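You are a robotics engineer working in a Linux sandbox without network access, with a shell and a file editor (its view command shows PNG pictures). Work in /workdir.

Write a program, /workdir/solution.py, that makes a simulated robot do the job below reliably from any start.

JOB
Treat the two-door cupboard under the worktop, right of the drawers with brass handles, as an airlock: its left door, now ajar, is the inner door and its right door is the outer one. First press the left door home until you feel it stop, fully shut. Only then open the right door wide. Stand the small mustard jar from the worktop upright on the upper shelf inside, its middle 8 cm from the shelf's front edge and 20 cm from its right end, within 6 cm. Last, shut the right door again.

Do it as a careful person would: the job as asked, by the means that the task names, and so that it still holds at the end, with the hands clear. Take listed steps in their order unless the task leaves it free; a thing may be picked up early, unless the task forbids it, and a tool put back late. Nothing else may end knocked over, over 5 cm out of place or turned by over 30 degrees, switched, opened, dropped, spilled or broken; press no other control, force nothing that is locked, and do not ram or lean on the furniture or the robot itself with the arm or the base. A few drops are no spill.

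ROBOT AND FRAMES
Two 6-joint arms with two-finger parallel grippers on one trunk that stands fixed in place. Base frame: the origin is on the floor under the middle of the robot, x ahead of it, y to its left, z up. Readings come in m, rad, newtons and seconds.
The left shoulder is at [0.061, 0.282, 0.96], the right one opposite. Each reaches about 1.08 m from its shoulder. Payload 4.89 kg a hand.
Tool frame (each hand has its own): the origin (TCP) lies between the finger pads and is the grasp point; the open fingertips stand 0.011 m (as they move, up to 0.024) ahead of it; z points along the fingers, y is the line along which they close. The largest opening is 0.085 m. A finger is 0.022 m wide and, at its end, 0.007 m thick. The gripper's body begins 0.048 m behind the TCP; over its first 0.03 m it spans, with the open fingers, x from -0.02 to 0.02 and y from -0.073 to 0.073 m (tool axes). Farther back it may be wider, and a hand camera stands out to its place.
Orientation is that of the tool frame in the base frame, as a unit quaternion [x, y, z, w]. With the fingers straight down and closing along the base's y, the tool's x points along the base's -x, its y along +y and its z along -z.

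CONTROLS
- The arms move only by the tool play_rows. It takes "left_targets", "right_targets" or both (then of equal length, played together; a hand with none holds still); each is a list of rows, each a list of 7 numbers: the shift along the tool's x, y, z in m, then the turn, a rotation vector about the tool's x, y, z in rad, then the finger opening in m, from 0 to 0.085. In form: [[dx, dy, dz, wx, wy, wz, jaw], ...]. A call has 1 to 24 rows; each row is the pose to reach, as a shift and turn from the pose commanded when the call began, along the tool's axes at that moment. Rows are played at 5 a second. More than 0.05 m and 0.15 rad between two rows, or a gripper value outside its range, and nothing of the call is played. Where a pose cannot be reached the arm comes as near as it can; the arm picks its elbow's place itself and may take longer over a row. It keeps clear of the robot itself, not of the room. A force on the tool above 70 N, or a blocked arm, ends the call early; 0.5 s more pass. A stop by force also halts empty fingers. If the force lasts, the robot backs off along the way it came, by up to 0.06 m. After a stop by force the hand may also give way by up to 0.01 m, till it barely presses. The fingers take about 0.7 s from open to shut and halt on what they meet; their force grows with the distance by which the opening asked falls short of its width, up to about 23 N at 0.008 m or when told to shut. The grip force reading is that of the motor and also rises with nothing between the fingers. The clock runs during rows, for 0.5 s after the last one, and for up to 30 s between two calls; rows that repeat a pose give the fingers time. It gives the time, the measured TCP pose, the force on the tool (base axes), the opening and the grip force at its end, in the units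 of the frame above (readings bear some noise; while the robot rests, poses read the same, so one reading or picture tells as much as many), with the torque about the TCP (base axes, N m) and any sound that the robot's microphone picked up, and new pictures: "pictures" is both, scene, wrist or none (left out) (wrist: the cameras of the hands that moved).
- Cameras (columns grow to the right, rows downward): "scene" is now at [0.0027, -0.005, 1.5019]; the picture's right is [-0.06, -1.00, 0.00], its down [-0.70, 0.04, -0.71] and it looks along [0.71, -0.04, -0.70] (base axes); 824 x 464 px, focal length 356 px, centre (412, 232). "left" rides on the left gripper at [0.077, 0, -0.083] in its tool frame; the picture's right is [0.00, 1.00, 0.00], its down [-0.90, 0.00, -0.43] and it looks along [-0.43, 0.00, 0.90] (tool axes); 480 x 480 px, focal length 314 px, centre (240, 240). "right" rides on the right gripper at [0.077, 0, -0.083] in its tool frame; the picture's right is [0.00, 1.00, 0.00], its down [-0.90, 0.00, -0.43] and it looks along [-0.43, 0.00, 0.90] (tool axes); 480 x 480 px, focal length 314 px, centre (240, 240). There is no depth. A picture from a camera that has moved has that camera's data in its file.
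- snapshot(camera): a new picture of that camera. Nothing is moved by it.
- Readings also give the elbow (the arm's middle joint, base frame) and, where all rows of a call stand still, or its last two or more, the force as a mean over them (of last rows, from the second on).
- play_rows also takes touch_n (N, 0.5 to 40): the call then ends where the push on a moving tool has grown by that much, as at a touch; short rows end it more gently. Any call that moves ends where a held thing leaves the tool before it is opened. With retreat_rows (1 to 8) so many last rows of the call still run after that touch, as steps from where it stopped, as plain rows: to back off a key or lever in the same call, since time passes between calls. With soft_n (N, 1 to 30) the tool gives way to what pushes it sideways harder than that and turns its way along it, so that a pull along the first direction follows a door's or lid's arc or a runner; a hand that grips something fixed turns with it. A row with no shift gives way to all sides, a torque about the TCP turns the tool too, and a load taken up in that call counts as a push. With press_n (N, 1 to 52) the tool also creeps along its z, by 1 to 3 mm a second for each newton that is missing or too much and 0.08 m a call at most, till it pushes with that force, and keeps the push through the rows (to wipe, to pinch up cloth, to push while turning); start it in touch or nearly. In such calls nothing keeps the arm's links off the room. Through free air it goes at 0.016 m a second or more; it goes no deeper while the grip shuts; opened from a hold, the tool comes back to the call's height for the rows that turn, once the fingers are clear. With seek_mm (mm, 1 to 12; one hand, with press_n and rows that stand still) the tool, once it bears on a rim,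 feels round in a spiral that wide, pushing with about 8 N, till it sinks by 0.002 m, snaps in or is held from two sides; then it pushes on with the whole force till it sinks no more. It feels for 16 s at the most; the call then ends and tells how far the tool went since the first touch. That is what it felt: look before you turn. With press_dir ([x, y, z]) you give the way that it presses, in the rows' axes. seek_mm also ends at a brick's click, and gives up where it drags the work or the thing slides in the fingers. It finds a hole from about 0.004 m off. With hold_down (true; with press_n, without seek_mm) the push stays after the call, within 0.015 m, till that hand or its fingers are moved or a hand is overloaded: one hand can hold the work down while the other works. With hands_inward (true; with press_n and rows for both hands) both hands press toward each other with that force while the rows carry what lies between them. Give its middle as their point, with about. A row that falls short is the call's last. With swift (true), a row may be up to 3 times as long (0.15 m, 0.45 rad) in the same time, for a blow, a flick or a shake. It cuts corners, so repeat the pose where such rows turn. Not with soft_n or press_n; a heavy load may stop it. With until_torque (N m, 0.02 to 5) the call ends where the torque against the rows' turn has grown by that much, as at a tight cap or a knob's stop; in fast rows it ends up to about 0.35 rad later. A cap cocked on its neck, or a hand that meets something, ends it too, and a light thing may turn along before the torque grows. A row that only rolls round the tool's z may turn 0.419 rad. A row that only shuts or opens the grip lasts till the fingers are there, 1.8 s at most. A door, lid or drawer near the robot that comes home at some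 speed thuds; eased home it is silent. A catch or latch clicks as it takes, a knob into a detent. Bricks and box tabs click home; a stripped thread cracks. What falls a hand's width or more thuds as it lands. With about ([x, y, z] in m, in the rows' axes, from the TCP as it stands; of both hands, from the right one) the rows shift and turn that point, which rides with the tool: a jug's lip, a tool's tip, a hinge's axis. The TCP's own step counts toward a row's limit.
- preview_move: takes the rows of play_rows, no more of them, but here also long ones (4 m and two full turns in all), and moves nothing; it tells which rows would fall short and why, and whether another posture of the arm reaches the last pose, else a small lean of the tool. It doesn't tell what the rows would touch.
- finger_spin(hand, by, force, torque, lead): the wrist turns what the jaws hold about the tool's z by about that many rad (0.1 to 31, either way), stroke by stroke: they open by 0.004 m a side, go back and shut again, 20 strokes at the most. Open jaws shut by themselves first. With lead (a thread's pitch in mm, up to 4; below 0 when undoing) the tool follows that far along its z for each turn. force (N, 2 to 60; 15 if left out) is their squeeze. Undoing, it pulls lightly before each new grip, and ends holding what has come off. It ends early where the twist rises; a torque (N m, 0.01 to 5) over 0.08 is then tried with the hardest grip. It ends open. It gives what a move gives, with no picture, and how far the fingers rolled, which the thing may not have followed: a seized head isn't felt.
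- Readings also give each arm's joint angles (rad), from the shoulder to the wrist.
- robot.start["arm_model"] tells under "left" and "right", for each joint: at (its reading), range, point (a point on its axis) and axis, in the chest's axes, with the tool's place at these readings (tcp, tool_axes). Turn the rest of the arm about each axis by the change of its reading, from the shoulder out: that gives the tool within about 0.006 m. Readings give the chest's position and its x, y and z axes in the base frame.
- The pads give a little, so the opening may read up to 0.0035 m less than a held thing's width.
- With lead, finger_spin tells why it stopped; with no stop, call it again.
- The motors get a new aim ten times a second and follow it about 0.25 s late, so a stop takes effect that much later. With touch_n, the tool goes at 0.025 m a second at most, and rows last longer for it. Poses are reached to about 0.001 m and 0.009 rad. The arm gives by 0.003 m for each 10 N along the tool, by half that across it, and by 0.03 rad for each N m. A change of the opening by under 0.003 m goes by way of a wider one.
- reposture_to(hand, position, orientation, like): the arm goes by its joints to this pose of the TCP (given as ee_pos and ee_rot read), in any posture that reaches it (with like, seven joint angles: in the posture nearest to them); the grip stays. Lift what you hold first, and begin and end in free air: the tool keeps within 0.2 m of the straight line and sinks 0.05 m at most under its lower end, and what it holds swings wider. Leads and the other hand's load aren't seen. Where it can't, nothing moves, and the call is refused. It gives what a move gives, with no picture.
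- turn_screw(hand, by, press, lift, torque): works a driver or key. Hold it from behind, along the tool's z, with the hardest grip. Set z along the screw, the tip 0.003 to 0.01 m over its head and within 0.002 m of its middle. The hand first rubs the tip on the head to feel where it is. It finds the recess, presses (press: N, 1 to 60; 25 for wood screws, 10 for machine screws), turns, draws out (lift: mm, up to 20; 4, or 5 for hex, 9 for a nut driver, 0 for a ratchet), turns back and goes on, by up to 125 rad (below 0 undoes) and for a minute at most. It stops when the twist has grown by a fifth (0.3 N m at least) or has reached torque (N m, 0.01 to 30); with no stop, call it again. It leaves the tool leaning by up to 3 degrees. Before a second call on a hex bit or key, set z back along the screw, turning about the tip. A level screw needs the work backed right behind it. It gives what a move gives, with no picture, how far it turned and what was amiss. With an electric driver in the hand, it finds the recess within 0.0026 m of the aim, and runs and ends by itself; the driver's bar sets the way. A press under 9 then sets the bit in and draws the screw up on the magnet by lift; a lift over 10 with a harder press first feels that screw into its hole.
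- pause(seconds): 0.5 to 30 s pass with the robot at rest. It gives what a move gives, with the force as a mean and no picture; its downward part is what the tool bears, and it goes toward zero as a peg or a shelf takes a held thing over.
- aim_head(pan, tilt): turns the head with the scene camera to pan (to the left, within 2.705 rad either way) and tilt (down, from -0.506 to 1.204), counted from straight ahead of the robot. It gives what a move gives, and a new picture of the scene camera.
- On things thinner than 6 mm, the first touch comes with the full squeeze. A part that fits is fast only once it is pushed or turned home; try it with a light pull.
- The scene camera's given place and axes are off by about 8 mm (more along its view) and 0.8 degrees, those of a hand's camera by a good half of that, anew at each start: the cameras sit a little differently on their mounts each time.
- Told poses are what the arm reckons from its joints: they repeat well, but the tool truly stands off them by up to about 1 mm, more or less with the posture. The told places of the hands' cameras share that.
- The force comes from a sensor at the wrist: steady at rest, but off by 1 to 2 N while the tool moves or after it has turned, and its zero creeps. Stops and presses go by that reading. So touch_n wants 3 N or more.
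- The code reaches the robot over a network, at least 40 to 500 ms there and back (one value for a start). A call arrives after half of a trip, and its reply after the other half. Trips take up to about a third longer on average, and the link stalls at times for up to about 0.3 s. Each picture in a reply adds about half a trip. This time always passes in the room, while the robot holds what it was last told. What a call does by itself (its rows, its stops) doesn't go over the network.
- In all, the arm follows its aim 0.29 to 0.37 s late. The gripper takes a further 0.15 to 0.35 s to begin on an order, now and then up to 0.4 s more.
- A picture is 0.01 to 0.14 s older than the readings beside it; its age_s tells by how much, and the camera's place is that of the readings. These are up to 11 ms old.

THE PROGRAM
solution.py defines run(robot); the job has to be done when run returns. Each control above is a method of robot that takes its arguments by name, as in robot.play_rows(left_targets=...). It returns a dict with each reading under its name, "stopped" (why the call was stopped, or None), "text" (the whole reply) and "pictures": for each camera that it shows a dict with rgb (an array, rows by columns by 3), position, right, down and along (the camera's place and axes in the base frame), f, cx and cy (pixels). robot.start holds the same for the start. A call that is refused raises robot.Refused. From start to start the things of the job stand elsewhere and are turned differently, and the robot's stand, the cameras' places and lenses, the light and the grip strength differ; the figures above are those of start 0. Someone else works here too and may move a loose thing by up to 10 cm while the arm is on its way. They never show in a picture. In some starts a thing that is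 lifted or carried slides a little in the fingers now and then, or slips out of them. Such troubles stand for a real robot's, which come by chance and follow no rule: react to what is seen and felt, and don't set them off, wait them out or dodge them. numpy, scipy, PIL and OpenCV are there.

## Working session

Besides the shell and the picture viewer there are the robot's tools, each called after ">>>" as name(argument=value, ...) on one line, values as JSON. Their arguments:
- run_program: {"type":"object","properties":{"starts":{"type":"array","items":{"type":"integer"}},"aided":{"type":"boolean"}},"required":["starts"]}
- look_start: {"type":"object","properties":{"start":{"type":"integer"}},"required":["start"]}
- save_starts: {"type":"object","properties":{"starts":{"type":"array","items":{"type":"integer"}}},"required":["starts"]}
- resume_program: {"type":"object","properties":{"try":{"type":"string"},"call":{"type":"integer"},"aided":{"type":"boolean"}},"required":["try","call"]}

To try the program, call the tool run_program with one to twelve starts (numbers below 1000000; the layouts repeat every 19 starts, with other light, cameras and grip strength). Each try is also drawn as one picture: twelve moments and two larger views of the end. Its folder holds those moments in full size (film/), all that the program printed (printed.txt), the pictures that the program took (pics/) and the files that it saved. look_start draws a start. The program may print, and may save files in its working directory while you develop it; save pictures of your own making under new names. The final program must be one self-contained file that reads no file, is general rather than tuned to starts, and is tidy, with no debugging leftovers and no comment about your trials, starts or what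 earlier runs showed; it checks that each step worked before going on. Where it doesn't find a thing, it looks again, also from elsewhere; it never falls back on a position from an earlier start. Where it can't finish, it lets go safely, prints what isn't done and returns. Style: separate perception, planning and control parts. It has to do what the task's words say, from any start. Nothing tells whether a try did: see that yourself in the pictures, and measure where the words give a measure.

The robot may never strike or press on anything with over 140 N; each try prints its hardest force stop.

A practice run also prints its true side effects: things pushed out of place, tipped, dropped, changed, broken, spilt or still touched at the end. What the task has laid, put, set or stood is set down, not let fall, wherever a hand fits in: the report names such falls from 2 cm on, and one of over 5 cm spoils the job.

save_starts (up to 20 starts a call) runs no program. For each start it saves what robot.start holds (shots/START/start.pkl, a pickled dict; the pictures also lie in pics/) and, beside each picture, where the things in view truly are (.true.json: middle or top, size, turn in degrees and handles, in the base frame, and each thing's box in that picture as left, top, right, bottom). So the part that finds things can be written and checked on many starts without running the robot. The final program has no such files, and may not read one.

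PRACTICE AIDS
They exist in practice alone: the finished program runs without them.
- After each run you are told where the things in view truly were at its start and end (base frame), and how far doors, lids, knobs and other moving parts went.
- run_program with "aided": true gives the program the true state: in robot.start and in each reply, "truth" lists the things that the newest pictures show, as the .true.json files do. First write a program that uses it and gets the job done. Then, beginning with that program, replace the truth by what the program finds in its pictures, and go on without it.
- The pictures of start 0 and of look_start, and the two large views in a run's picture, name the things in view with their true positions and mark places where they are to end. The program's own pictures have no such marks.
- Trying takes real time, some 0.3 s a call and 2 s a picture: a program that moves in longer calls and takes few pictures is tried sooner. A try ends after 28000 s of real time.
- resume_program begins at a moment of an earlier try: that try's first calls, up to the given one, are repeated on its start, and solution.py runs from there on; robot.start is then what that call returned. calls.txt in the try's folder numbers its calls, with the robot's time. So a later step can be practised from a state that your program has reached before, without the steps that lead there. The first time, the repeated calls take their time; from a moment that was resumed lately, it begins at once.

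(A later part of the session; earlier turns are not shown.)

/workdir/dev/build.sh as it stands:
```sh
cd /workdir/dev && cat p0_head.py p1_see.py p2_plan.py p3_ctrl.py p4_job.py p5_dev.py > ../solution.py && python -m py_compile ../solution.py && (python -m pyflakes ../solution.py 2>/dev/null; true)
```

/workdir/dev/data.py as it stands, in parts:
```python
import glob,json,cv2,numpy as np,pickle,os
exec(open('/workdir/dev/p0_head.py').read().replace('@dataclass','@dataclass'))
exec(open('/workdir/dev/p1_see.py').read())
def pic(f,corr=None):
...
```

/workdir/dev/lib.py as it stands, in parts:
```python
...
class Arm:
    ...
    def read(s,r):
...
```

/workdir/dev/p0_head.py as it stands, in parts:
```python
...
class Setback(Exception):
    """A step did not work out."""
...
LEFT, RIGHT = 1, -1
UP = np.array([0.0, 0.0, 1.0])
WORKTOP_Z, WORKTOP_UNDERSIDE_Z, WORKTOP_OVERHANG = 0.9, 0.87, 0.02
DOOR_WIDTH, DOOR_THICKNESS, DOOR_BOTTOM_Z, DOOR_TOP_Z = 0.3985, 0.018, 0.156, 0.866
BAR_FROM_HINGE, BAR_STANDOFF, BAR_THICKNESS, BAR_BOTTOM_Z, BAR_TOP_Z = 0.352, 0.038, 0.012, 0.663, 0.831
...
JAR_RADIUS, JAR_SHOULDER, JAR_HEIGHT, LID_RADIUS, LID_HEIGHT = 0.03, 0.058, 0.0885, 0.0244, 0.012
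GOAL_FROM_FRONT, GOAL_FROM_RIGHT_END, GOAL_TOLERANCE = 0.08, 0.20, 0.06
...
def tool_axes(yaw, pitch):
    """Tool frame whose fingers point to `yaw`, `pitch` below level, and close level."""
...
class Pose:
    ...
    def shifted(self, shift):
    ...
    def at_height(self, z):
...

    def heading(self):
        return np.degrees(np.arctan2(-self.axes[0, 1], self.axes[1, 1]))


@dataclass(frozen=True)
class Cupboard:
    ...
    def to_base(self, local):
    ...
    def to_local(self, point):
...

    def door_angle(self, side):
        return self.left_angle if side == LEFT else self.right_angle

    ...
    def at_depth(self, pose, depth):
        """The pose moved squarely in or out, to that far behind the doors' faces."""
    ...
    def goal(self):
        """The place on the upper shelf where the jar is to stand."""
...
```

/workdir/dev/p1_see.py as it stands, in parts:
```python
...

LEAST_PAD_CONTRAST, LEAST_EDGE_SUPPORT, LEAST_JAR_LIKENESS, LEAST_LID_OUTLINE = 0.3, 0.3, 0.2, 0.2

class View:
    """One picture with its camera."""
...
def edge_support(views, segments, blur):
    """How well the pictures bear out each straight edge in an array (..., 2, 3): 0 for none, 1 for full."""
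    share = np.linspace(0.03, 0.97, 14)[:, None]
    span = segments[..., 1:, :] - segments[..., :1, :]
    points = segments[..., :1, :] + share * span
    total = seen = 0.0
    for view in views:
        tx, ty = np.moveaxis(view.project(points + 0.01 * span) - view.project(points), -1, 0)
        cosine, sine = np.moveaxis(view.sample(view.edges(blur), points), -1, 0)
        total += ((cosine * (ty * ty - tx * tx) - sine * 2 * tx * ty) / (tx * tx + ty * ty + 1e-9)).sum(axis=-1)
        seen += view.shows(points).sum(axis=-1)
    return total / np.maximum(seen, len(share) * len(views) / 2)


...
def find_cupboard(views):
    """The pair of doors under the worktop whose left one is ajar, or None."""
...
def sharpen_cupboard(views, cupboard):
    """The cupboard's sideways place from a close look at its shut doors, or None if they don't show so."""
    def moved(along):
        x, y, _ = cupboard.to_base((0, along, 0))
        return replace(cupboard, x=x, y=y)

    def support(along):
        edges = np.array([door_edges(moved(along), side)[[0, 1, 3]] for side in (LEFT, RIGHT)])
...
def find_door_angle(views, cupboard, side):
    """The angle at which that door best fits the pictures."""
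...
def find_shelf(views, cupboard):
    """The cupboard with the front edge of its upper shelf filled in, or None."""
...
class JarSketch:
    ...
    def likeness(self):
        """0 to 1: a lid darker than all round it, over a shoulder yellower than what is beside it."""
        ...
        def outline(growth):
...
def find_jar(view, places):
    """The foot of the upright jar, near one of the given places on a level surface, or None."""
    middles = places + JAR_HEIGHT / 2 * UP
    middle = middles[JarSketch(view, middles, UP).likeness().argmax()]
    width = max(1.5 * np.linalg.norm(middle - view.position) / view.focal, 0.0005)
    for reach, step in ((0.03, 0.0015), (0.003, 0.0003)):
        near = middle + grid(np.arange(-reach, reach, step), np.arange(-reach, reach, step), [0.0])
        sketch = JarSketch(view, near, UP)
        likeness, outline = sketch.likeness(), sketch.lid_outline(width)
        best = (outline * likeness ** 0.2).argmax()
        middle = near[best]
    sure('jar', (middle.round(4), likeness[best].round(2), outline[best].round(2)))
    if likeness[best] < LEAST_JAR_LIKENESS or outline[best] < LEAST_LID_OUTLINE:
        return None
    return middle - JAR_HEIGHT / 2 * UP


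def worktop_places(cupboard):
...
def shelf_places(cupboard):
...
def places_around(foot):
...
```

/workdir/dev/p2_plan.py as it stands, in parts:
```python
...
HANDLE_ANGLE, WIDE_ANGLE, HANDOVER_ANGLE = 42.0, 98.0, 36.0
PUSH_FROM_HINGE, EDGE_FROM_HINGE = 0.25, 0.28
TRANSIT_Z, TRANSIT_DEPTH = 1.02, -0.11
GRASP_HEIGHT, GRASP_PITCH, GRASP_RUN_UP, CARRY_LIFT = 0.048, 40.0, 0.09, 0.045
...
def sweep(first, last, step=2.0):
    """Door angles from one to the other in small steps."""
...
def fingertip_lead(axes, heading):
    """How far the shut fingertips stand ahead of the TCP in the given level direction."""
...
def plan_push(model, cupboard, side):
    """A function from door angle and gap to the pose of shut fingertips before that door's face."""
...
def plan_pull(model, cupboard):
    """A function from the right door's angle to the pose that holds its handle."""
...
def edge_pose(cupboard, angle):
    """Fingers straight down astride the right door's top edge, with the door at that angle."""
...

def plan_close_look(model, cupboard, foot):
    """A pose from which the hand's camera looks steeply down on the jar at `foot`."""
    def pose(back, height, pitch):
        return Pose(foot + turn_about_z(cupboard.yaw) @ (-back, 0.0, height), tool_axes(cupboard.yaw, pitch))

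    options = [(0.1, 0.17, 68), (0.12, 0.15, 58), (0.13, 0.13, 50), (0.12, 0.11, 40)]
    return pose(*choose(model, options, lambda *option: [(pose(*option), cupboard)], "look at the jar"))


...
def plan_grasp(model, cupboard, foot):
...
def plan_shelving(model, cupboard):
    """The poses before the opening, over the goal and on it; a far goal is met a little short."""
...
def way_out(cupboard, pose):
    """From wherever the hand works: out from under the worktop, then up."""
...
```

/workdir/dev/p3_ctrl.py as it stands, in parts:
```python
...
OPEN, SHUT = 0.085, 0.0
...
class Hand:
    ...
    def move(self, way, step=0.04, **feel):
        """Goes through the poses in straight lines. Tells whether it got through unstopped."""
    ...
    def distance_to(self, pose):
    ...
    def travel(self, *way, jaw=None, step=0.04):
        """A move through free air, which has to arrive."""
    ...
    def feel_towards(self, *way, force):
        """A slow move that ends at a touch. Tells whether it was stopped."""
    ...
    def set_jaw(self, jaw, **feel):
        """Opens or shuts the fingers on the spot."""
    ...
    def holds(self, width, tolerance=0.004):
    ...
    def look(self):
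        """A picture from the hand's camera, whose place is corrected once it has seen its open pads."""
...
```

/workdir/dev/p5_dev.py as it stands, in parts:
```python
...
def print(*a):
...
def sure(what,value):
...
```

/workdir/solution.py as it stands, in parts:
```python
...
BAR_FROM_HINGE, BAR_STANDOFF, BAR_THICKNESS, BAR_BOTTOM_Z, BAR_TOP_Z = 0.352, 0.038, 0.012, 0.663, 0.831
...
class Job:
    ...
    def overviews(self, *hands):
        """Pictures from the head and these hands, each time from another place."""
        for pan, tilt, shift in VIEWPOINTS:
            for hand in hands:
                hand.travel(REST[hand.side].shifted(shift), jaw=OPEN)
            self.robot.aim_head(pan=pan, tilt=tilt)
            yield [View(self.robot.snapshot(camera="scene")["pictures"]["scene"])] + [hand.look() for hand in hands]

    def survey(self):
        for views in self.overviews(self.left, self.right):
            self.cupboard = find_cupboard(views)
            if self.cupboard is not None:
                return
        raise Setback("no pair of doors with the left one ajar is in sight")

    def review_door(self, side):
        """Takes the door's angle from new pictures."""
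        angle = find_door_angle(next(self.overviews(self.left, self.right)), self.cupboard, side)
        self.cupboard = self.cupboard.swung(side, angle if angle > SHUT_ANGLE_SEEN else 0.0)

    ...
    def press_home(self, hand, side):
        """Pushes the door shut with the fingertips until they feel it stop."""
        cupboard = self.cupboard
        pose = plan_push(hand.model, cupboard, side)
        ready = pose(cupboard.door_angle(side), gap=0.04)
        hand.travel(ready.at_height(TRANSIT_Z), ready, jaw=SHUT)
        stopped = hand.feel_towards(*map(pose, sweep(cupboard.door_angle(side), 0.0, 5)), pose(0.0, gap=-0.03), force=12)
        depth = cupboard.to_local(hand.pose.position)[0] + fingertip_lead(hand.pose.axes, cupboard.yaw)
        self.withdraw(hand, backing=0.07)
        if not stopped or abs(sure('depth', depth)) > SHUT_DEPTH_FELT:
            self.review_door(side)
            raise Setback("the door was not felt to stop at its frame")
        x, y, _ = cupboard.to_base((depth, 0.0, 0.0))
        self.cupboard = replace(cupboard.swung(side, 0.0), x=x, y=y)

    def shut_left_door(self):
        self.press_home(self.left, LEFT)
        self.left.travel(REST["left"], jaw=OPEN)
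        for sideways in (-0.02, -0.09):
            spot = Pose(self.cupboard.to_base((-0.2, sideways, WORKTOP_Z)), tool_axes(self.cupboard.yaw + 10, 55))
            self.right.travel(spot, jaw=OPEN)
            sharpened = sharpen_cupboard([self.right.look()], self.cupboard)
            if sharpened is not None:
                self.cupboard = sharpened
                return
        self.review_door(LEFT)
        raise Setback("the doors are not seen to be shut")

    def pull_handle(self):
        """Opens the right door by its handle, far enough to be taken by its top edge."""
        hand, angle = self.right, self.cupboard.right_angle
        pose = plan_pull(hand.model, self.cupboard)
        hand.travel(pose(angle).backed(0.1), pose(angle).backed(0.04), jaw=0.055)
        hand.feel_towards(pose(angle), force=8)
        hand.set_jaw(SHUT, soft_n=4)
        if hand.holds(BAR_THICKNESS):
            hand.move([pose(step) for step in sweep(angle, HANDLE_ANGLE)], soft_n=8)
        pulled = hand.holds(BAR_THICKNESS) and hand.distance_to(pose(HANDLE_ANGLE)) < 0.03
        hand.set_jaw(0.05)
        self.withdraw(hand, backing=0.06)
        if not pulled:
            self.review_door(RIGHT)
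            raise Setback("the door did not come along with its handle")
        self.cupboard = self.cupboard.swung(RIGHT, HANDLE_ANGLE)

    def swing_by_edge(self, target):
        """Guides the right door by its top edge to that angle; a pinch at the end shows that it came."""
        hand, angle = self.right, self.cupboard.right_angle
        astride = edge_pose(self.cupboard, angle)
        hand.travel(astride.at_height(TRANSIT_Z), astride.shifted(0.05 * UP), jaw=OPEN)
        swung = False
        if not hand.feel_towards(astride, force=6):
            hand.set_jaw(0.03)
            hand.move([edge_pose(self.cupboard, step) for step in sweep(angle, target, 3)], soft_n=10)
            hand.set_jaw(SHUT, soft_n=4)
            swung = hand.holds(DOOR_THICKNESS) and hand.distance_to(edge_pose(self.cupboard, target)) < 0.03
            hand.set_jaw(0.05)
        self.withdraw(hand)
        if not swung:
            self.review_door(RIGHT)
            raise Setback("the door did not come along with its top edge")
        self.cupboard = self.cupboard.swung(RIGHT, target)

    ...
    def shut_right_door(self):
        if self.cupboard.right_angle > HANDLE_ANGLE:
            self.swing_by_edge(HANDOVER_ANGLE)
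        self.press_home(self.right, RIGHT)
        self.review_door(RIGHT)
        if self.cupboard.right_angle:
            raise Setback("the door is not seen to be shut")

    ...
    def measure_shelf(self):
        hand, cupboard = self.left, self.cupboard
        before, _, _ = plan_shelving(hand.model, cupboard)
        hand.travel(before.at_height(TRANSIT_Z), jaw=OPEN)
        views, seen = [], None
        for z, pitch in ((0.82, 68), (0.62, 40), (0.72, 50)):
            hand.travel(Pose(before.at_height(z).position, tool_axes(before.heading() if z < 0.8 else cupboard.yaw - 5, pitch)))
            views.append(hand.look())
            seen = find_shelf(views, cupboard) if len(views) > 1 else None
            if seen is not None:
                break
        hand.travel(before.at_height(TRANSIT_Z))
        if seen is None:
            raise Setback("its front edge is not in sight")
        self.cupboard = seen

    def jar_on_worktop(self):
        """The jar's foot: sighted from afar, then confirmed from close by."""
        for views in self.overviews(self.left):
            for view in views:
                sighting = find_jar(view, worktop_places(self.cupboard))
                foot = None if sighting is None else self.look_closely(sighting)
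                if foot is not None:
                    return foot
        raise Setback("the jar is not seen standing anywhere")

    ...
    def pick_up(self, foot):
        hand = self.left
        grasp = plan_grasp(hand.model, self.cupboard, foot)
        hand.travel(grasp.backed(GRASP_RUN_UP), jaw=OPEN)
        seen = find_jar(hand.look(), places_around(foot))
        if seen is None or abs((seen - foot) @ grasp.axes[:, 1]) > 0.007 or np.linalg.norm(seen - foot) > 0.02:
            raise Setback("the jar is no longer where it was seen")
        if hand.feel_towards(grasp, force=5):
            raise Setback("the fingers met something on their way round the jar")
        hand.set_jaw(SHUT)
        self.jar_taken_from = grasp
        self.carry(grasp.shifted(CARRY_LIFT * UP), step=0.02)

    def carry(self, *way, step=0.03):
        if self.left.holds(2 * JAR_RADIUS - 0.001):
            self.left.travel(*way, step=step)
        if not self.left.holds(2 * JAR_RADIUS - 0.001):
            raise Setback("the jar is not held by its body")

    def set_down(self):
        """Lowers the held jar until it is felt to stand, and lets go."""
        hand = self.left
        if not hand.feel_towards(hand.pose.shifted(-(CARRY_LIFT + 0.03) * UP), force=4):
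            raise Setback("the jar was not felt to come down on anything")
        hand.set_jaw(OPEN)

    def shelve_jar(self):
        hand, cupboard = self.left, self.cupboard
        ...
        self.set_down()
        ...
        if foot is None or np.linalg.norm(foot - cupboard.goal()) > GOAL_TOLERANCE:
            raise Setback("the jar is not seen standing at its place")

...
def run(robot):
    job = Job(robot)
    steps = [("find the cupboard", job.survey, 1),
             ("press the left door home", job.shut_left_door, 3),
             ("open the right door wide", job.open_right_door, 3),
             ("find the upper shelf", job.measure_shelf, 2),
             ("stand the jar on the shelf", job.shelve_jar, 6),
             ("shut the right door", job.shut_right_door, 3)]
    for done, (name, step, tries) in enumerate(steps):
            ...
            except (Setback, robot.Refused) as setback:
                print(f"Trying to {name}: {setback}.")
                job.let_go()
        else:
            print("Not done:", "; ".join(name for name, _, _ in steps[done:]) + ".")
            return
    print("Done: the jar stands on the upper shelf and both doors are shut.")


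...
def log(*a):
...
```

View /workdir/dev/m.png

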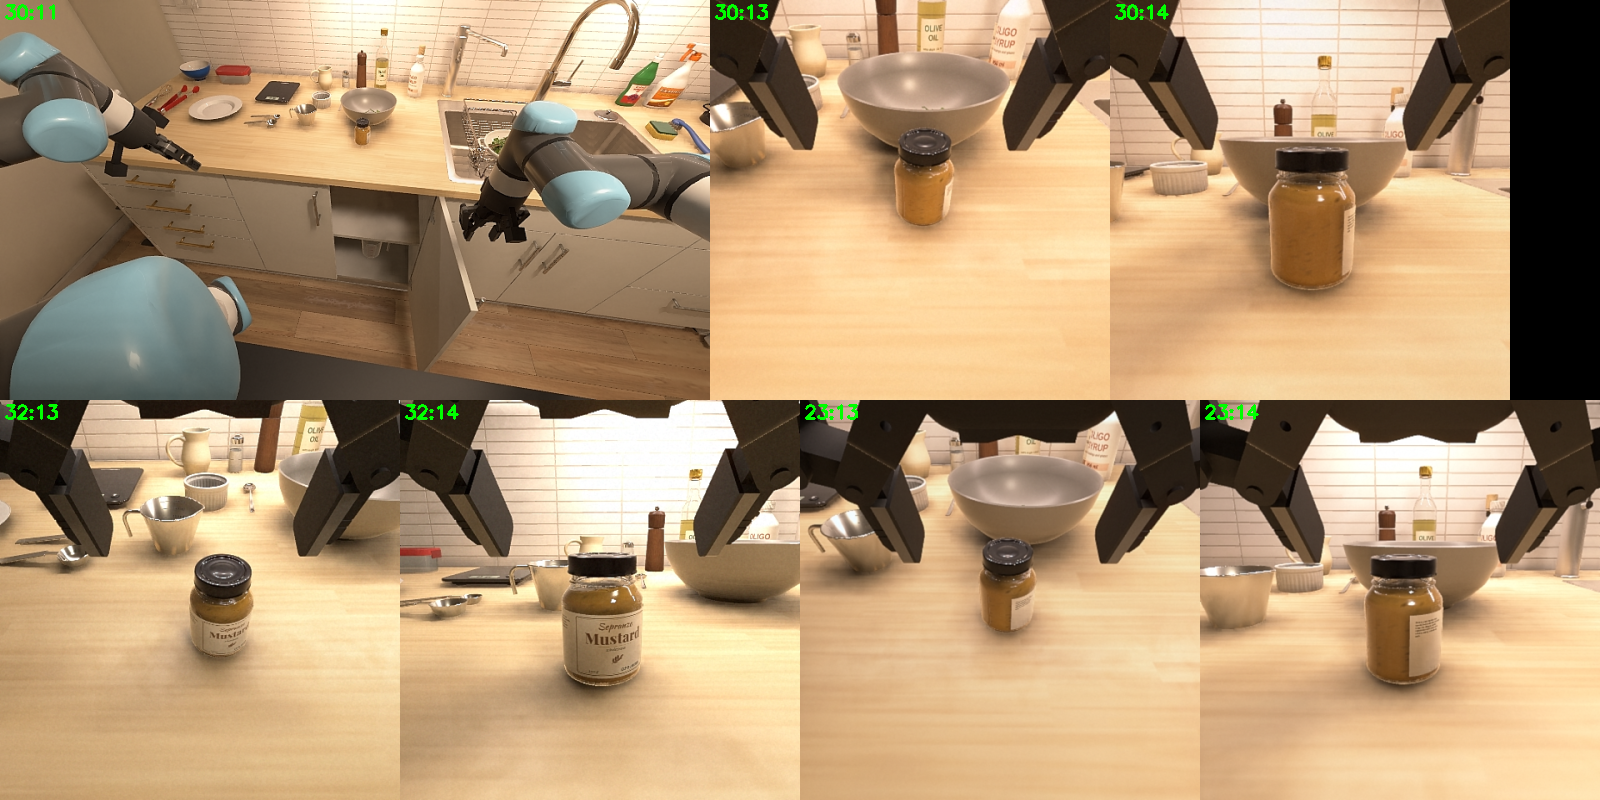

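```bash
cd /workdir/dev && python - <<'EOF'
s=open('p1_see.py').read()
s=s.replace("LEAST_PAD_CONTRAST, LEAST_EDGE_SUPPORT, LEAST_JAR_LIKENESS, LEAST_LID_OUTLINE = 0.3, 0.3, 0.2, 0.2","LEAST_PAD_CONTRAST, LEAST_EDGE_SUPPORT, LEAST_JAR_LIKENESS = 0.3, 0.3, 0.2")
s=s.replace('''    if likeness[best] < LEAST_JAR_LIKENESS or outline[best] < LEAST_LID_OUTLINE:
        return None
    return middle - JAR_HEIGHT / 2 * UP
''','''    return middle - JAR_HEIGHT / 2 * UP if likeness[best] >= LEAST_JAR_LIKENESS else None
''')
open('p1_see.py','w').write(s)
EOF
cat > p4_job.py <<'EOF'


# --------------------------------------------------------------------------------------
# The job: its steps in their order, each one checked, and tried again after a setback.
# --------------------------------------------------------------------------------------

REST = {"left": Pose(np.array([0.44, 0.48, 1.12]), tool_axes(-20, 65)),
        "right": Pose(np.array([0.44, -0.27, 1.12]), tool_axes(30, 65))}
VIEWPOINTS = ((0.15, 0.8, (0.0, 0.0, 0.0)), (0.3, 0.7, (0.08, -0.12, 0.04)), (0.0, 0.9, (0.08, 0.1, 0.04)))
SHUT_ANGLE_SEEN, SHUT_DEPTH_FELT, GOAL_SEEN = 5.0, 0.022, 0.75 * GOAL_TOLERANCE
JAR_GRIP = 2 * JAR_RADIUS - 0.002


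class Job:
    def __init__(self, robot):
        self.robot = robot
        self.left, self.right = Hand(robot, "left"), Hand(robot, "right")
        self.cupboard = None
        self.jar_left_worktop = False

    # Looking round

    def overviews(self, *hands):
        """Pictures from the head and these hands, each time from another place."""
        for pan, tilt, shift in VIEWPOINTS:
            for hand in hands:
                hand.travel(REST[hand.side].shifted(shift), jaw=OPEN)
            self.robot.aim_head(pan=pan, tilt=tilt)
            yield [View(self.robot.snapshot(camera="scene")["pictures"]["scene"])] + [hand.look() for hand in hands]

    def views_inside(self):
        """Pictures of the open cupboard from the left hand, each time from another height."""
        before, _, _ = plan_shelving(self.left.model, self.cupboard)
        self.left.travel(before.at_height(TRANSIT_Z), jaw=OPEN)
        for pose in plan_looks_inside(self.cupboard, before):
            self.left.travel(pose)
            yield self.left.look()

    def survey(self):
        for views in self.overviews(self.left, self.right):
            self.cupboard = find_cupboard(views)
            if self.cupboard is not None:
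                return
        raise Setback("no pair of doors with the left one ajar is in sight")

    def review_door(self, side):
        """Takes the door's angle from new pictures."""
        angle = find_door_angle(next(self.overviews(self.left, self.right)), self.cupboard, side)
        self.cupboard = self.cupboard.swung(side, angle if angle > SHUT_ANGLE_SEEN else 0.0)

    def measure_shelf(self):
        views = []
        for view in self.views_inside():
            views.append(view)
            measured = find_shelf(views, self.cupboard) if len(views) > 1 else None
            if measured is not None:
                self.cupboard = measured
                self.withdraw(self.left)
                return
        raise Setback("its front edge is not in sight")

    def locate_jar(self):
        """The jar's foot: sighted from afar, then confirmed from close by."""
        if self.jar_left_worktop:
            for view in self.views_inside():
                foot = self.look_closely(find_jar(view, shelf_places(self.cupboard)))
                if foot is not None:
                    return foot
            self.withdraw(self.left)
        for views in self.overviews(self.left):
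            for view in views:
                foot = self.look_closely(find_jar(view, worktop_places(self.cupboard)))
                if foot is not None:
                    return foot
        raise Setback("the jar is not seen standing anywhere")

    def look_closely(self, foot):
        """The sighted jar's foot as seen from just above it, following it if it is moved; or None."""
        for _ in range(3):
            if foot is None:
                break
            aim = foot
            self.left.travel(plan_close_look(self.left.model, self.cupboard, aim), jaw=OPEN)
            foot = find_jar(self.left.look(), places_around(aim))
            if foot is not None and np.linalg.norm(foot - aim) < 0.04:
                return foot
        return None

    # The doors

    def press_home(self, hand, side):
        """Pushes the door shut with the fingertips until they feel it stop."""
        cupboard, ajar = self.cupboard, self.cupboard.door_angle(side)
        pose = plan_push(hand.model, cupboard, side)
        ready = pose(ajar, gap=0.04)
        hand.travel(ready.at_height(TRANSIT_Z), ready, jaw=SHUT)
        stopped = hand.feel_towards(*map(pose, sweep(ajar, 0.0, 5)), pose(0.0, gap=-0.035), force=12)
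        depth = cupboard.to_local(hand.pose.position)[0] + fingertip_lead(hand.pose.axes, cupboard.yaw)
        self.withdraw(hand, backing=0.07)
        if not stopped or abs(sure('depth', depth)) > SHUT_DEPTH_FELT:
            self.review_door(side)
            raise Setback("the door was not felt to stop at its frame")
        self.cupboard = cupboard.swung(side, 0.0).moved(depth, 0.0)

    def shut_left_door(self):
        self.press_home(self.left, LEFT)
        self.left.travel(REST["left"], jaw=OPEN)
        for pose in plan_looks_at_doors(self.cupboard):
            self.right.travel(pose, jaw=OPEN)
            sharpened = sharpen_cupboard([self.right.look()], self.cupboard)
            if sharpened is not None:
                self.cupboard = sharpened
                return
        self.review_door(LEFT)
        raise Setback("the doors are not seen to be shut")

    def pull_handle(self):
        """Opens the right door by its handle, far enough to be taken by its top edge."""
        hand, ajar = self.right, self.cupboard.right_angle
        pose = plan_pull(hand.model, self.cupboard)
        ready = pose(ajar).backed(0.1)
        hand.travel(ready.at_height(hand.pose.position[2]), ready, pose(ajar).backed(0.04), jaw=0.055)
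        hand.feel_towards(pose(ajar), force=8)
        hand.set_jaw(SHUT, soft_n=4)
        if hand.holds(BAR_THICKNESS):
            hand.move(map(pose, sweep(ajar, HANDLE_ANGLE)), soft_n=8)
        pulled = hand.holds(BAR_THICKNESS) and hand.distance_to(pose(HANDLE_ANGLE)) < 0.03
        hand.set_jaw(0.05)
        self.withdraw(hand, backing=0.06)
        if not pulled:
            self.review_door(RIGHT)
            raise Setback("the door did not come along with its handle")
        self.cupboard = self.cupboard.swung(RIGHT, HANDLE_ANGLE)

    def swing_by_edge(self, target):
        """Guides the right door by its top edge to that angle; a pinch at the end shows that it came."""
        hand, cupboard = self.right, self.cupboard
        astride = edge_pose(cupboard, cupboard.right_angle)
        hand.travel(astride.at_height(TRANSIT_Z), astride.shifted(0.05 * UP), jaw=OPEN)
        swung = False
        if not hand.feel_towards(astride, force=6):
            hand.set_jaw(0.03)
            hand.move([edge_pose(cupboard, angle) for angle in sweep(cupboard.right_angle, target, 3)], soft_n=10)
            hand.set_jaw(SHUT, soft_n=4)
            swung = hand.holds(DOOR_THICKNESS) and hand.distance_to(edge_pose(cupboard, target)) < 0.03
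            hand.set_jaw(0.05)
        self.withdraw(hand)
        if not swung:
            self.review_door(RIGHT)
            raise Setback("the door did not come along with its top edge")
        self.cupboard = cupboard.swung(RIGHT, target)

    def open_right_door(self):
        if self.cupboard.right_angle < HANDOVER_ANGLE:
            self.pull_handle()
        self.swing_by_edge(WIDE_ANGLE)

    def shut_right_door(self):
        if self.cupboard.right_angle > HANDLE_ANGLE:
            self.swing_by_edge(HANDOVER_ANGLE)
        self.press_home(self.right, RIGHT)
        self.review_door(RIGHT)
        if self.cupboard.right_angle > 0.0:
            raise Setback("the door is not seen to be shut")

    # The jar

    def pick_up(self, foot):
        hand = self.left
        grasp = plan_grasp(hand.model, self.cupboard, foot)
        hand.travel(grasp.backed(GRASP_RUN_UP), jaw=OPEN)
        seen = find_jar(hand.look(), places_around(foot))
        if seen is None or abs((seen - foot) @ grasp.axes[:, 1]) > 0.008 or np.linalg.norm(seen - foot) > 0.03:
            raise Setback("the jar is no longer where it was seen")
        if hand.feel_towards(grasp, force=5):
            raise Setback("the fingers met something on their way round the jar")
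        hand.set_jaw(SHUT)
        self.check_grip()
        hand.travel(grasp.shifted(CARRY_LIFT * UP), step=0.02)
        self.check_grip()

    def check_grip(self):
        if not self.left.holds(JAR_GRIP):
            raise Setback("the jar is not held by its body")

    def set_down(self):
        """Lowers the held jar until it is felt to stand, and lets go."""
        hand = self.left
        if not hand.feel_towards(hand.pose.shifted(-(CARRY_LIFT + 0.02) * UP), force=4):
            raise Setback("the jar was not felt to come down on anything")
        hand.set_jaw(OPEN)

    def at_goal(self, foot):
        return foot is not None and np.linalg.norm(foot - self.cupboard.goal()) < GOAL_SEEN

    def shelve_jar(self):
        hand, cupboard = self.left, self.cupboard
        before, over, down = plan_shelving(hand.model, cupboard)
        foot = self.locate_jar()
        if not self.at_goal(foot):
            self.pick_up(foot)
            if hand.pose.position[2] > WORKTOP_Z:
                outside = before.at_height(hand.pose.position[2])
                hand.travel(*[cupboard.at_depth(pose, BRINK_DEPTH) for pose in (hand.pose, outside)], step=0.03)
                self.check_grip()
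                self.jar_left_worktop = True
                hand.travel(outside, before, over)
            else:
                hand.travel(over, step=0.02)
            self.set_down()
            hand.travel(down.backed(GRASP_RUN_UP), step=0.02)
            if not self.at_goal(find_jar(hand.look(), shelf_places(cupboard))):
                raise Setback("the jar is not seen standing at its place")
        self.withdraw(hand)
        hand.travel(REST["left"])

    # Getting clear

    def withdraw(self, hand, backing=0.0):
        backed = hand.pose.backed(backing)
        hand.travel(backed, *way_out(self.cupboard, backed))

    def let_go(self):
        """After a setback: stands a held jar on the nearest surface, and takes both hands clear."""
        if self.cupboard is None:
            return
        if self.left.jaw == SHUT and self.left.opening > LID_RADIUS:
            self.left.travel(*way_to_support(self.cupboard, self.left.pose), step=0.03)
            self.set_down()
        for hand in (self.left, self.right):
            if hand.pose.position[2] < TRANSIT_Z - 0.01:
                hand.set_jaw(OPEN)
                self.withdraw(hand, backing=0.07)


def run(robot):
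    job = Job(robot)
    steps = [("find the cupboard", job.survey, 2),
             ("press the left door home", job.shut_left_door, 3),
             ("open the right door wide", job.open_right_door, 3),
             ("find the upper shelf", job.measure_shelf, 2),
             ("stand the jar on the shelf", job.shelve_jar, 6),
             ("shut the right door", job.shut_right_door, 3)]

    def attempt(name, action):
        try:
            action()
        except (Setback, robot.Refused) as setback:
            print(f"Trying to {name}: {setback}.")
            return False
        return True

    for done, (name, step, tries) in enumerate(steps):
        while not attempt(name, step):
            tries -= 1
            clear = any(attempt("get clear", job.let_go) for _ in range(2))
            if tries == 0 or not clear:
                print("Not done:", "; ".join(name for name, _, _ in steps[done:]) + ".")
                return
    print("Done: the jar stands on the upper shelf and both doors are shut.")
EOF
python - <<'EOF'
s=open('/workdir/dev/p0_head.py').read()
s=s.replace('''
    def heading(self):
        return np.degrees(np.arctan2(-self.axes[0, 1], self.axes[1, 1]))
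''','''
    def tipped(self, angle):
        """With the fingers pointing that much further down."""
        return Pose(self.position, self.axes @ Rotation.from_euler("y", angle, degrees=True).as_matrix())
''')
s=s.replace('''    def door_angle(self, side):''','''    def moved(self, inward, leftward):
        x, y, _ = self.to_base((inward, leftward, 0.0))
        return replace(self, x=x, y=y)

    def door_angle(self, side):''')
open('/workdir/dev/p0_head.py','w').write(s)
s=open('/workdir/dev/p1_see.py').read()
s=s.replace('''    def moved(along):
        x, y, _ = cupboard.to_base((0, along, 0))
        return replace(cupboard, x=x, y=y)

''','').replace('moved(along)','cupboard.moved(0.0, along)')
open('/workdir/dev/p1_see.py','w').write(s)
s=open('/workdir/dev/p2_plan.py').read()
s=s.replace("TRANSIT_Z, TRANSIT_DEPTH = 1.02, -0.11","TRANSIT_Z, TRANSIT_DEPTH, BRINK_DEPTH = 1.02, -0.11, 0.04")
s=s.replace('''def plan_close_look(''','''def plan_looks_at_doors(cupboard):
    """Poses from which the right hand's camera sees both handles."""
    return [Pose(cupboard.to_base((-0.2, sideways, WORKTOP_Z)), tool_axes(cupboard.yaw + 10, 55))
            for sideways in (-0.02, -0.09)]


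def plan_looks_inside(cupboard, before):
    """Poses in front of the opening from which the left hand's camera sees the shelf."""
    return [Pose(before.at_height(0.82).position, tool_axes(cupboard.yaw - 5, 68)),
            before.at_height(0.62), before.at_height(0.72).tipped(10)]


def plan_close_look(''')
s+='''

def way_to_support(cupboard, pose):
    """Takes a held jar from over the floor to over the worktop; over a surface, it stays."""
    depth, z = cupboard.to_local(pose.position)[[0, 2]]
    if depth > (0.01 if z > WORKTOP_Z else cupboard.shelf_setback + JAR_RADIUS):
        return [pose]
    out, up = way_out(cupboard, pose)
    over = cupboard.at_depth(up, BRINK_DEPTH)
    return [out, up, over, over.at_height(WORKTOP_Z + GRASP_HEIGHT + CARRY_LIFT)]
'''
open('/workdir/dev/p2_plan.py','w').write(s)
EOF
sh build.sh; python - <<'EOF'
exec(open('/workdir/dev/p0_head.py').read())
print(np.allclose(Pose(0,tool_axes(10,40)).tipped(10).axes,tool_axes(10,50)))
EOF
```

```text
True
```

```bash
cd /workdir/dev && python - <<'EOF'
import re
keys={}
for n in (20,21,22,23,24,25,26,28,29,30,31,32):
    l=open(f'../runs/008_start{n}/log.txt').readline()
    keys[n]=[float(x) for x in re.search(r'\[(.*?)\]',l).group(1).split()]
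open('p6_fault.py','w').write('\nKEYS=%r\n'%keys+'''
FAULTS={20:'lift',21:'move',22:'shelf',23:'moved',24:'handle',25:'gap',26:'edge',28:'lid',29:'move',30:'move',31:'shelf',32:'push'}
_run=run
def run(robot):
    n=min(KEYS,key=lambda k:np.linalg.norm(np.array(KEYS[k])-robot.start['left_ee_pos']));fault=FAULTS[n];log('FAULT',n,fault)
    state={'on':True,'held':0}
    class R:
        Refused=robot.Refused;start=robot.start
        def __getattr__(s,k): return getattr(robot,k)
        def snapshot(s,camera):
            r=robot.snapshot(camera=camera)
            for t in r.get('truth',[]):
                if t['name']=='mustard jar': log('    TRUE',camera,t['centre'],t['tilt'])
            return r
        def play_rows(s,**k):
            rows=k.get('left_targets')
            if rows and state['held'] and state['on']:
                c=state['held'];state['held']+=1
                span={'lift':(1,len(rows)-1),'move':(2,3),'shelf':(3,len(rows)-2)}.get(fault)
                if span and span[0]==c:
                    state['on']=False
                    if fault=='shelf': rows[-1]=list(rows[-2]);rows+=[list(rows[-1]) for _ in range(3)]
                    if fault=='lift': rows+=[list(rows[-1]) for _ in range(3)]
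                    for r in rows[span[1]:span[1]+3]: r[6]=0.07
                if fault=='gap' and c==3:
                    state['on']=False;k['left_targets']=rows[:-4]
            r=robot.play_rows(**k)
            if rows and not state['held'] and rows[-1][6]==0 and r['left_opening']>0.04: state['held']=1
            return r
    def once(name,wrap):
        f=getattr(Job,name)
        def g(self,*a):
            if state['on']:
                state['on']=False;return wrap(f,self,*a)
            return f(self,*a)
        setattr(Job,name,g)
    if fault=='moved': once('pick_up',lambda f,s,foot:f(s,foot+[0.02,0.05,0]))
    if fault=='lid':
        def w(f,s,foot):
            global GRASP_HEIGHT
            GRASP_HEIGHT+=0.04
            try: f(s,foot)
            finally: GRASP_HEIGHT-=0.04
        once('pick_up',w)
    if fault=='handle':
        def w(f,s):
            global BAR_FROM_HINGE
            BAR_FROM_HINGE-=0.06
            try: f(s)
            finally: BAR_FROM_HINGE+=0.06
        once('pull_handle',w)
    if fault=='edge':
        def w(f,s,t):
            s.cupboard=s.cupboard.swung(RIGHT,68.0);f(s,t)
        once('swing_by_edge',w)
    if fault=='push':
        def w(f,s,h,side):
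            c=s.cupboard;s.cupboard=c.moved(-0.07,0)
            try: f(s,h,side)
            except Setback:
                s.cupboard=c;s.review_door(side);raise
        once('press_home',w)
    _run(R())
''')
EOF
sh build.sh && cat p6_fault.py >> ../solution.py && python -m py_compile ../solution.py
```

```text
(no output)
```

>>> run_program(starts=[20,21,22,23,24,25,26,28,30,32], aided=true)

```text
start 20: the program ran to its end; ended at 177 s after 82 calls; force stops 0; side effects: none; picture: runs/009_start20/film.png
truly, at the start (base frame, m): left crockery cupboard door middle [0.625, 0.408, 0.511], turned to 20.0 degrees (shut 0.0, open 108.0); right crockery cupboard door middle [0.694, 0.001, 0.511], turned to 0.0 degrees (shut 0.0, open 108.0); mustard jar middle [0.794, 0.264, 0.943], turned -113.0 degrees; lid middle [0.794, 0.264, 0.983], turned -113.0 degrees; wire hook hanger middle [0.798, -0.299, 0.945], turned -90.0 degrees; big measuring spoon middle [0.965, 0.552, 0.909], turned -90.0 degrees; steel measuring cup middle [1.01, 0.376, 0.932], turned -90.0 degrees; radish sprout middle [0.831, -0.36, 0.967], turned -68.0 degrees; cress sprig middle [0.839, -0.382, 0.966], turned 171.0 degrees; lettuce leaf middle [0.832, -0.401, 0.967], turned 70.0 degrees; pak choi leaf middle [0.793, -0.439, 0.957], turned 76.0 degrees
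truly, at the end (base frame, m): left crockery cupboard door middle [0.694, 0.399, 0.511], turned to -0.0 degrees (shut 0.0, open 108.0); right crockery cupboard door middle [0.694, 0.001, 0.511], turned to -0.0 degrees (shut 0.0, open 108.0); wire hook hanger middle [0.798, -0.299, 0.945], turned -90.0 degrees; pak choi leaf middle [0.793, -0.439, 0.957], turned 76.0 degrees; cress leaf middle [0.802, -0.402, 0.953], turned -53.0 degrees; radish sprout middle [0.831, -0.36, 0.967], turned -68.0 degrees; pak choi leaf middle [0.803, -0.46, 0.965], turned -164.0 degrees; cress sprig middle [0.813, -0.423, 0.949], turned -80.0 degrees; lettuce leaf middle [0.832, -0.401, 0.967], turned 70.0 degrees; cress sprig middle [0.839, -0.382, 0.966], turned 171.0 degrees; cress sprig middle [0.824, -0.449, 0.982], turned 50.0 degrees; cress sprig middle [0.831, -0.429, 0.96], turned -90.0 degrees
truly, parts that move: left crockery cupboard door turns from 0 (shut) to 108 (open) degrees: 20 at the start, -0 to 20 on the way, -0 at the end; right crockery cupboard door turns from 0 (shut) to 108 (open) degrees: 0 at the start, 0 to 97.3 on the way, -0 at the end
Trying to stand the jar on the shelf: the jar is not held by its body.
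Done: the jar stands on the upper shelf and both doors are shut.

start 21: the program ran to its end; ended at 186 s after 113 calls; force stops 0; side effects: mustard jar tipped; picture: runs/009_start21/film.png
truly, at the start (base frame, m): left crockery cupboard door middle [0.675, 0.358, 0.511], turned to 20.0 degrees (shut 0.0, open 108.0); right crockery cupboard door middle [0.744, -0.049, 0.511], turned to 0.0 degrees (shut 0.0, open 108.0); mustard jar middle [0.847, 0.17, 0.943], turned 80.0 degrees; lid middle [0.847, 0.17, 0.983], turned 80.0 degrees; wire hook hanger middle [0.848, -0.35, 0.945], turned -90.0 degrees
truly, at the end (base frame, m): left crockery cupboard door middle [0.744, 0.349, 0.511], turned to -0.0 degrees (shut 0.0, open 108.0); right crockery cupboard door middle [0.537, -0.269, 0.511], turned to 98.4 degrees (shut 0.0, open 108.0); mustard jar middle [0.908, 0.093, 0.93], turned -179.0 degrees; top crockery cupboard shelf top [1.032, 0.15, 0.52], turned -90.0 degrees; wire hook hanger middle [0.848, -0.35, 0.945], turned -90.0 degrees
truly, parts that move: left crockery cupboard door turns from 0 (shut) to 108 (open) degrees: 20 at the start, -0 to 20 on the way, -0 at the end; right crockery cupboard door turns from 0 (shut) to 108 (open) degrees: 0 at the start, 0 to 98.4 on the way, 98.4 at the end; top drawer slides from 0 (shut) to 475 (open) mm: 0 at the start, 0 to 0 on the way, 0 at the end; kitchen scale tare button slides from 0 (shut) to 2 (open) mm: -0 at the start, -0 to -0 on the way, -0 at the end
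Trying to stand the jar on the shelf: the jar is not held by its body.
Trying to stand the jar on the shelf: the jar is not seen standing anywhere.
Trying to stand the jar on the shelf: the jar is not seen standing anywhere.
Trying to stand the jar on the shelf: the jar is not seen standing anywhere.
Trying to stand the jar on the shelf: the jar is not seen standing anywhere.
Trying to stand the jar on the shelf: the jar is not seen standing anywhere.
Not done: stand the jar on the shelf; shut the right door.

start 22: the program ran to its end; ended at 183 s after 82 calls; force stops 0; side effects: none; picture: runs/009_start22/film.png
truly, at the start (base frame, m): left crockery cupboard door middle [0.725, 0.358, 0.511], turned to 20.0 degrees (shut 0.0, open 108.0); right crockery cupboard door middle [0.794, -0.049, 0.511], turned to 0.0 degrees (shut 0.0, open 108.0); mustard jar middle [0.894, 0.121, 0.943], turned -126.0 degrees; lid middle [0.894, 0.121, 0.983], turned -126.0 degrees
truly, at the end (base frame, m): left crockery cupboard door middle [0.794, 0.349, 0.511], turned to -0.0 degrees (shut 0.0, open 108.0); right crockery cupboard door middle [0.794, -0.049, 0.511], turned to -0.0 degrees (shut 0.0, open 108.0)
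truly, parts that move: left crockery cupboard door turns from 0 (shut) to 108 (open) degrees: 20 at the start, -0 to 20 on the way, -0 at the end; right crockery cupboard door turns from 0 (shut) to 108 (open) degrees: 0 at the start, 0 to 98 on the way, -0 at the end
Trying to stand the jar on the shelf: the left hand did not arrive (out of reach).
Done: the jar stands on the upper shelf and both doors are shut.

start 23: the program ran to its end; ended at 185 s after 76 calls; force stops 0; side effects: none; picture: runs/009_start23/film.png
truly, at the start (base frame, m): left crockery cupboard door middle [0.625, 0.408, 0.511], turned to 20.0 degrees (shut 0.0, open 108.0); right crockery cupboard door middle [0.694, 0.001, 0.511], turned to 0.0 degrees (shut 0.0, open 108.0); mustard jar middle [0.899, 0.159, 0.943], turned 33.0 degrees
truly, at the end (base frame, m): left crockery cupboard door middle [0.694, 0.399, 0.511], turned to -0.0 degrees (shut 0.0, open 108.0); right crockery cupboard door middle [0.694, 0.001, 0.511], turned to -0.0 degrees (shut 0.0, open 108.0); wire hook hanger middle [0.798, -0.3, 0.945], turned -90.0 degrees; pak choi leaf middle [0.793, -0.439, 0.957], turned 76.0 degrees; cress leaf middle [0.802, -0.402, 0.953], turned -53.0 degrees; radish sprout middle [0.831, -0.36, 0.967], turned -68.0 degrees; pak choi leaf middle [0.803, -0.461, 0.965], turned -164.0 degrees; lettuce leaf middle [0.832, -0.401, 0.967], turned 70.0 degrees; cress sprig middle [0.839, -0.382, 0.966], turned 171.0 degrees; cress sprig middle [0.823, -0.45, 0.982], turned 50.0 degrees
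truly, parts that move: left crockery cupboard door turns from 0 (shut) to 108 (open) degrees: 20 at the start, -0 to 20 on the way, -0 at the end; right crockery cupboard door turns from 0 (shut) to 108 (open) degrees: 0 at the start, 0 to 97.6 on the way, -0 at the end
Trying to stand the jar on the shelf: the jar is no longer where it was seen.
Done: the jar stands on the upper shelf and both doors are shut.

start 24: the program ran to its end; ended at 178 s after 77 calls; force stops 0; side effects: none; picture: runs/009_start24/film.png
truly, at the start (base frame, m): left crockery cupboard door middle [0.625, 0.358, 0.511], turned to 20.0 degrees (shut 0.0, open 108.0); right crockery cupboard door middle [0.694, -0.049, 0.511], turned to 0.0 degrees (shut 0.0, open 108.0); mustard jar middle [0.869, 0.208, 0.943], turned -139.0 degrees; wire hook hanger middle [0.798, -0.35, 0.945], turned -90.0 degrees; radish sprout middle [0.831, -0.41, 0.967], turned -68.0 degrees; cress sprig middle [0.839, -0.432, 0.966], turned 171.0 degrees; lettuce leaf middle [0.832, -0.451, 0.967], turned 70.0 degrees; pak choi leaf middle [0.793, -0.489, 0.957], turned 76.0 degrees; lid middle [0.869, 0.208, 0.983], turned -139.0 degrees; cress sprig middle [0.852, -0.462, 0.986], turned -74.0 degrees; cress sprig middle [0.823, -0.5, 0.982], turned 50.0 degrees; pak choi leaf middle [0.803, -0.511, 0.965], turned -164.0 degrees; lettuce leaf middle [0.825, -0.485, 0.937], turned 33.0 degrees; lettuce leaf middle [0.845, -0.491, 0.961], turned -108.0 degrees; cress sprig middle [0.857, -0.489, 0.986], turned -7.0 degrees; cress sprig middle [0.873, -0.491, 0.994], turned 77.0 degrees
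truly, at the end (base frame, m): left crockery cupboard door middle [0.694, 0.349, 0.511], turned to -0.0 degrees (shut 0.0, open 108.0); right crockery cupboard door middle [0.694, -0.049, 0.511], turned to -0.0 degrees (shut 0.0, open 108.0); wire hook hanger middle [0.798, -0.35, 0.945], turned -90.0 degrees; pak choi leaf middle [0.793, -0.489, 0.957], turned 76.0 degrees
truly, parts that move: left crockery cupboard door turns from 0 (shut) to 108 (open) degrees: 20 at the start, -0 to 20 on the way, -0 at the end; right crockery cupboard door turns from 0 (shut) to 108 (open) degrees: 0 at the start, 0 to 98.3 on the way, -0 at the end; kitchen scale tare button slides from 0 (shut) to 2 (open) mm: -0 at the start, -0 to -0 on the way, -0 at the end
Trying to open the right door wide: the door did not come along with its handle.
Done: the jar stands on the upper shelf and both doors are shut.

start 25: the program ran to its end; ended at 204 s after 92 calls; force stops 0; side effects: none; picture: runs/009_start25/film.png
truly, at the start (base frame, m): left crockery cupboard door middle [0.625, 0.358, 0.511], turned to 20.0 degrees (shut 0.0, open 108.0); right crockery cupboard door middle [0.694, -0.049, 0.511], turned to 0.0 degrees (shut 0.0, open 108.0); mustard jar middle [0.79, 0.137, 0.943], turned 153.0 degrees; lid middle [0.79, 0.137, 0.983], turned 153.0 degrees; wire hook hanger middle [0.798, -0.35, 0.945], turned -90.0 degrees; radish sprout middle [0.831, -0.41, 0.967], turned -68.0 degrees; cress sprig middle [0.839, -0.432, 0.966], turned 171.0 degrees; cress leaf middle [0.802, -0.452, 0.953], turned -53.0 degrees
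truly, at the end (base frame, m): left crockery cupboard door middle [0.694, 0.349, 0.511], turned to -0.0 degrees (shut 0.0, open 108.0); right crockery cupboard door middle [0.694, -0.049, 0.511], turned to -0.0 degrees (shut 0.0, open 108.0); wire hook hanger middle [0.798, -0.35, 0.945], turned -90.0 degrees; pak choi leaf middle [0.793, -0.489, 0.957], turned 76.0 degrees
truly, parts that move: left crockery cupboard door turns from 0 (shut) to 108 (open) degrees: 20 at the start, -0 to 20 on the way, -0 at the end; right crockery cupboard door turns from 0 (shut) to 108 (open) degrees: 0 at the start, 0 to 97.4 on the way, -0 at the end
Trying to stand the jar on the shelf: the left hand did not arrive (out of reach).
Done: the jar stands on the upper shelf and both doors are shut.

start 26: the program ran to its end; ended at 205 s after 79 calls; force stops 0; side effects: none; picture: runs/009_start26/film.png
truly, at the start (base frame, m): left crockery cupboard door middle [0.725, 0.358, 0.511], turned to 20.0 degrees (shut 0.0, open 108.0); right crockery cupboard door middle [0.794, -0.049, 0.511], turned to 0.0 degrees (shut 0.0, open 108.0); mustard jar middle [0.989, 0.262, 0.943], turned -22.0 degrees; lid middle [0.989, 0.262, 0.983], turned -22.0 degrees
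truly, at the end (base frame, m): left crockery cupboard door middle [0.794, 0.349, 0.511], turned to -0.0 degrees (shut 0.0, open 108.0); right crockery cupboard door middle [0.794, -0.049, 0.511], turned to -0.0 degrees (shut 0.0, open 108.0)
truly, parts that move: left crockery cupboard door turns from 0 (shut) to 108 (open) degrees: 20 at the start, -0 to 20 on the way, -0 at the end; right crockery cupboard door turns from 0 (shut) to 108 (open) degrees: 0 at the start, 0 to 97.9 on the way, -0 at the end; kitchen scale tare button slides from 0 (shut) to 2 (open) mm: -0 at the start, -0 to -0 on the way, -0 at the end
Trying to open the right door wide: the door did not come along with its top edge.
Done: the jar stands on the upper shelf and both doors are shut.

start 28: the program ran to its end; ended at 206 s after 81 calls; force stops 0; side effects: none; picture: runs/009_start28/film.png
truly, at the start (base frame, m): left crockery cupboard door middle [0.675, 0.358, 0.511], turned to 20.0 degrees (shut 0.0, open 108.0); right crockery cupboard door middle [0.744, -0.049, 0.511], turned to 0.0 degrees (shut 0.0, open 108.0); mustard jar middle [0.88, 0.251, 0.943], turned 155.0 degrees; lid middle [0.88, 0.251, 0.983], turned 155.0 degrees; wire hook hanger middle [0.848, -0.35, 0.945], turned -90.0 degrees; radish sprout middle [0.881, -0.41, 0.967], turned -68.0 degrees; cress leaf middle [0.852, -0.452, 0.953], turned -53.0 degrees; pak choi leaf middle [0.843, -0.489, 0.957], turned 76.0 degrees; cress sprig middle [0.889, -0.432, 0.966], turned 171.0 degrees; lettuce leaf middle [0.882, -0.451, 0.967], turned 70.0 degrees; radish sprout middle [0.854, -0.496, 0.972], turned -169.0 degrees; cress leaf middle [0.91, -0.409, 0.953], turned -4.0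 degrees; cress sprig middle [0.873, -0.5, 0.982], turned 50.0 degrees; cress sprig middle [0.902, -0.462, 0.986], turned -74.0 degrees; cress sprig middle [0.881, -0.479, 0.96], turned -90.0 degrees; pak choi leaf middle [0.853, -0.511, 0.965], turned -164.0 degrees
truly, at the end (base frame, m): left crockery cupboard door middle [0.744, 0.349, 0.511], turned to -0.0 degrees (shut 0.0, open 108.0); right crockery cupboard door middle [0.744, -0.049, 0.511], turned to -0.0 degrees (shut 0.0, open 108.0)
truly, parts that move: left crockery cupboard door turns from 0 (shut) to 108 (open) degrees: 20 at the start, -0 to 20 on the way, -0 at the end; right crockery cupboard door turns from 0 (shut) to 108 (open) degrees: 0 at the start, 0 to 97.4 on the way, -0 at the end; kitchen scale tare button slides from 0 (shut) to 2 (open) mm: -0 at the start, -0 to -0 on the way, -0 at the end
Trying to stand the jar on the shelf: the jar is not held by its body.
Done: the jar stands on the upper shelf and both doors are shut.

start 30: the program ran to its end; ended at 179 s after 80 calls; force stops 0; side effects: none; picture: runs/009_start30/film.png
truly, at the start (base frame, m): left crockery cupboard door middle [0.625, 0.408, 0.511], turned to 20.0 degrees (shut 0.0, open 108.0); right crockery cupboard door middle [0.694, 0.001, 0.511], turned to 0.0 degrees (shut 0.0, open 108.0); mustard jar middle [0.903, 0.107, 0.943], turned 66.0 degrees; wire hook hanger middle [0.798, -0.299, 0.945], turned -90.0 degrees
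truly, at the end (base frame, m): left crockery cupboard door middle [0.694, 0.399, 0.511], turned to -0.0 degrees (shut 0.0, open 108.0); right crockery cupboard door middle [0.694, 0.001, 0.511], turned to -0.0 degrees (shut 0.0, open 108.0); wire hook hanger middle [0.798, -0.299, 0.945], turned -90.0 degrees; pak choi leaf middle [0.793, -0.439, 0.957], turned 76.0 degrees; cress leaf middle [0.802, -0.402, 0.953], turned -53.0 degrees; radish sprout middle [0.831, -0.36, 0.967], turned -68.0 degrees; pak choi leaf middle [0.803, -0.46, 0.965], turned -164.0 degrees; cress sprig middle [0.813, -0.423, 0.949], turned -80.0 degrees; lettuce leaf middle [0.832, -0.401, 0.967], turned 70.0 degrees; cress leaf middle [0.826, -0.389, 0.943], turned -116.0 degrees; cress sprig middle [0.839, -0.382, 0.966], turned 171.0 degrees; cress sprig middle [0.824, -0.449, 0.982], turned 50.0 degrees
truly, parts that move: left crockery cupboard door turns from 0 (shut) to 108 (open) degrees: 20 at the start, -0 to 20 on the way, -0 at the end; right crockery cupboard door turns from 0 (shut) to 108 (open) degrees: 0 at the start, 0 to 97 on the way, -0 at the end
Trying to stand the jar on the shelf: the jar is not held by its body.
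Done: the jar stands on the upper shelf and both doors are shut.

start 32: the program ran to its end; ended at 178 s after 81 calls; force stops 0; side effects: none; picture: runs/009_start32/film.png
truly, at the start (base frame, m): left crockery cupboard door middle [0.725, 0.358, 0.511], turned to 20.0 degrees (shut 0.0, open 108.0); right crockery cupboard door middle [0.794, -0.049, 0.511], turned to 0.0 degrees (shut 0.0, open 108.0); mustard jar middle [0.922, 0.247, 0.943], turned -72.0 degrees; lid middle [0.922, 0.247, 0.983], turned -72.0 degrees
truly, at the end (base frame, m): left crockery cupboard door middle [0.794, 0.349, 0.511], turned to -0.0 degrees (shut 0.0, open 108.0); right crockery cupboard door middle [0.794, -0.049, 0.511], turned to -0.0 degrees (shut 0.0, open 108.0)
truly, parts that move: left crockery cupboard door turns from 0 (shut) to 108 (open) degrees: 20 at the start, -0 to 20 on the way, -0 at the end; right crockery cupboard door turns from 0 (shut) to 108 (open) degrees: 0 at the start, 0 to 97.8 on the way, -0 at the end
Trying to press the left door home: the door was not felt to stop at its frame.
Done: the jar stands on the upper shelf and both doors are shut.
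```

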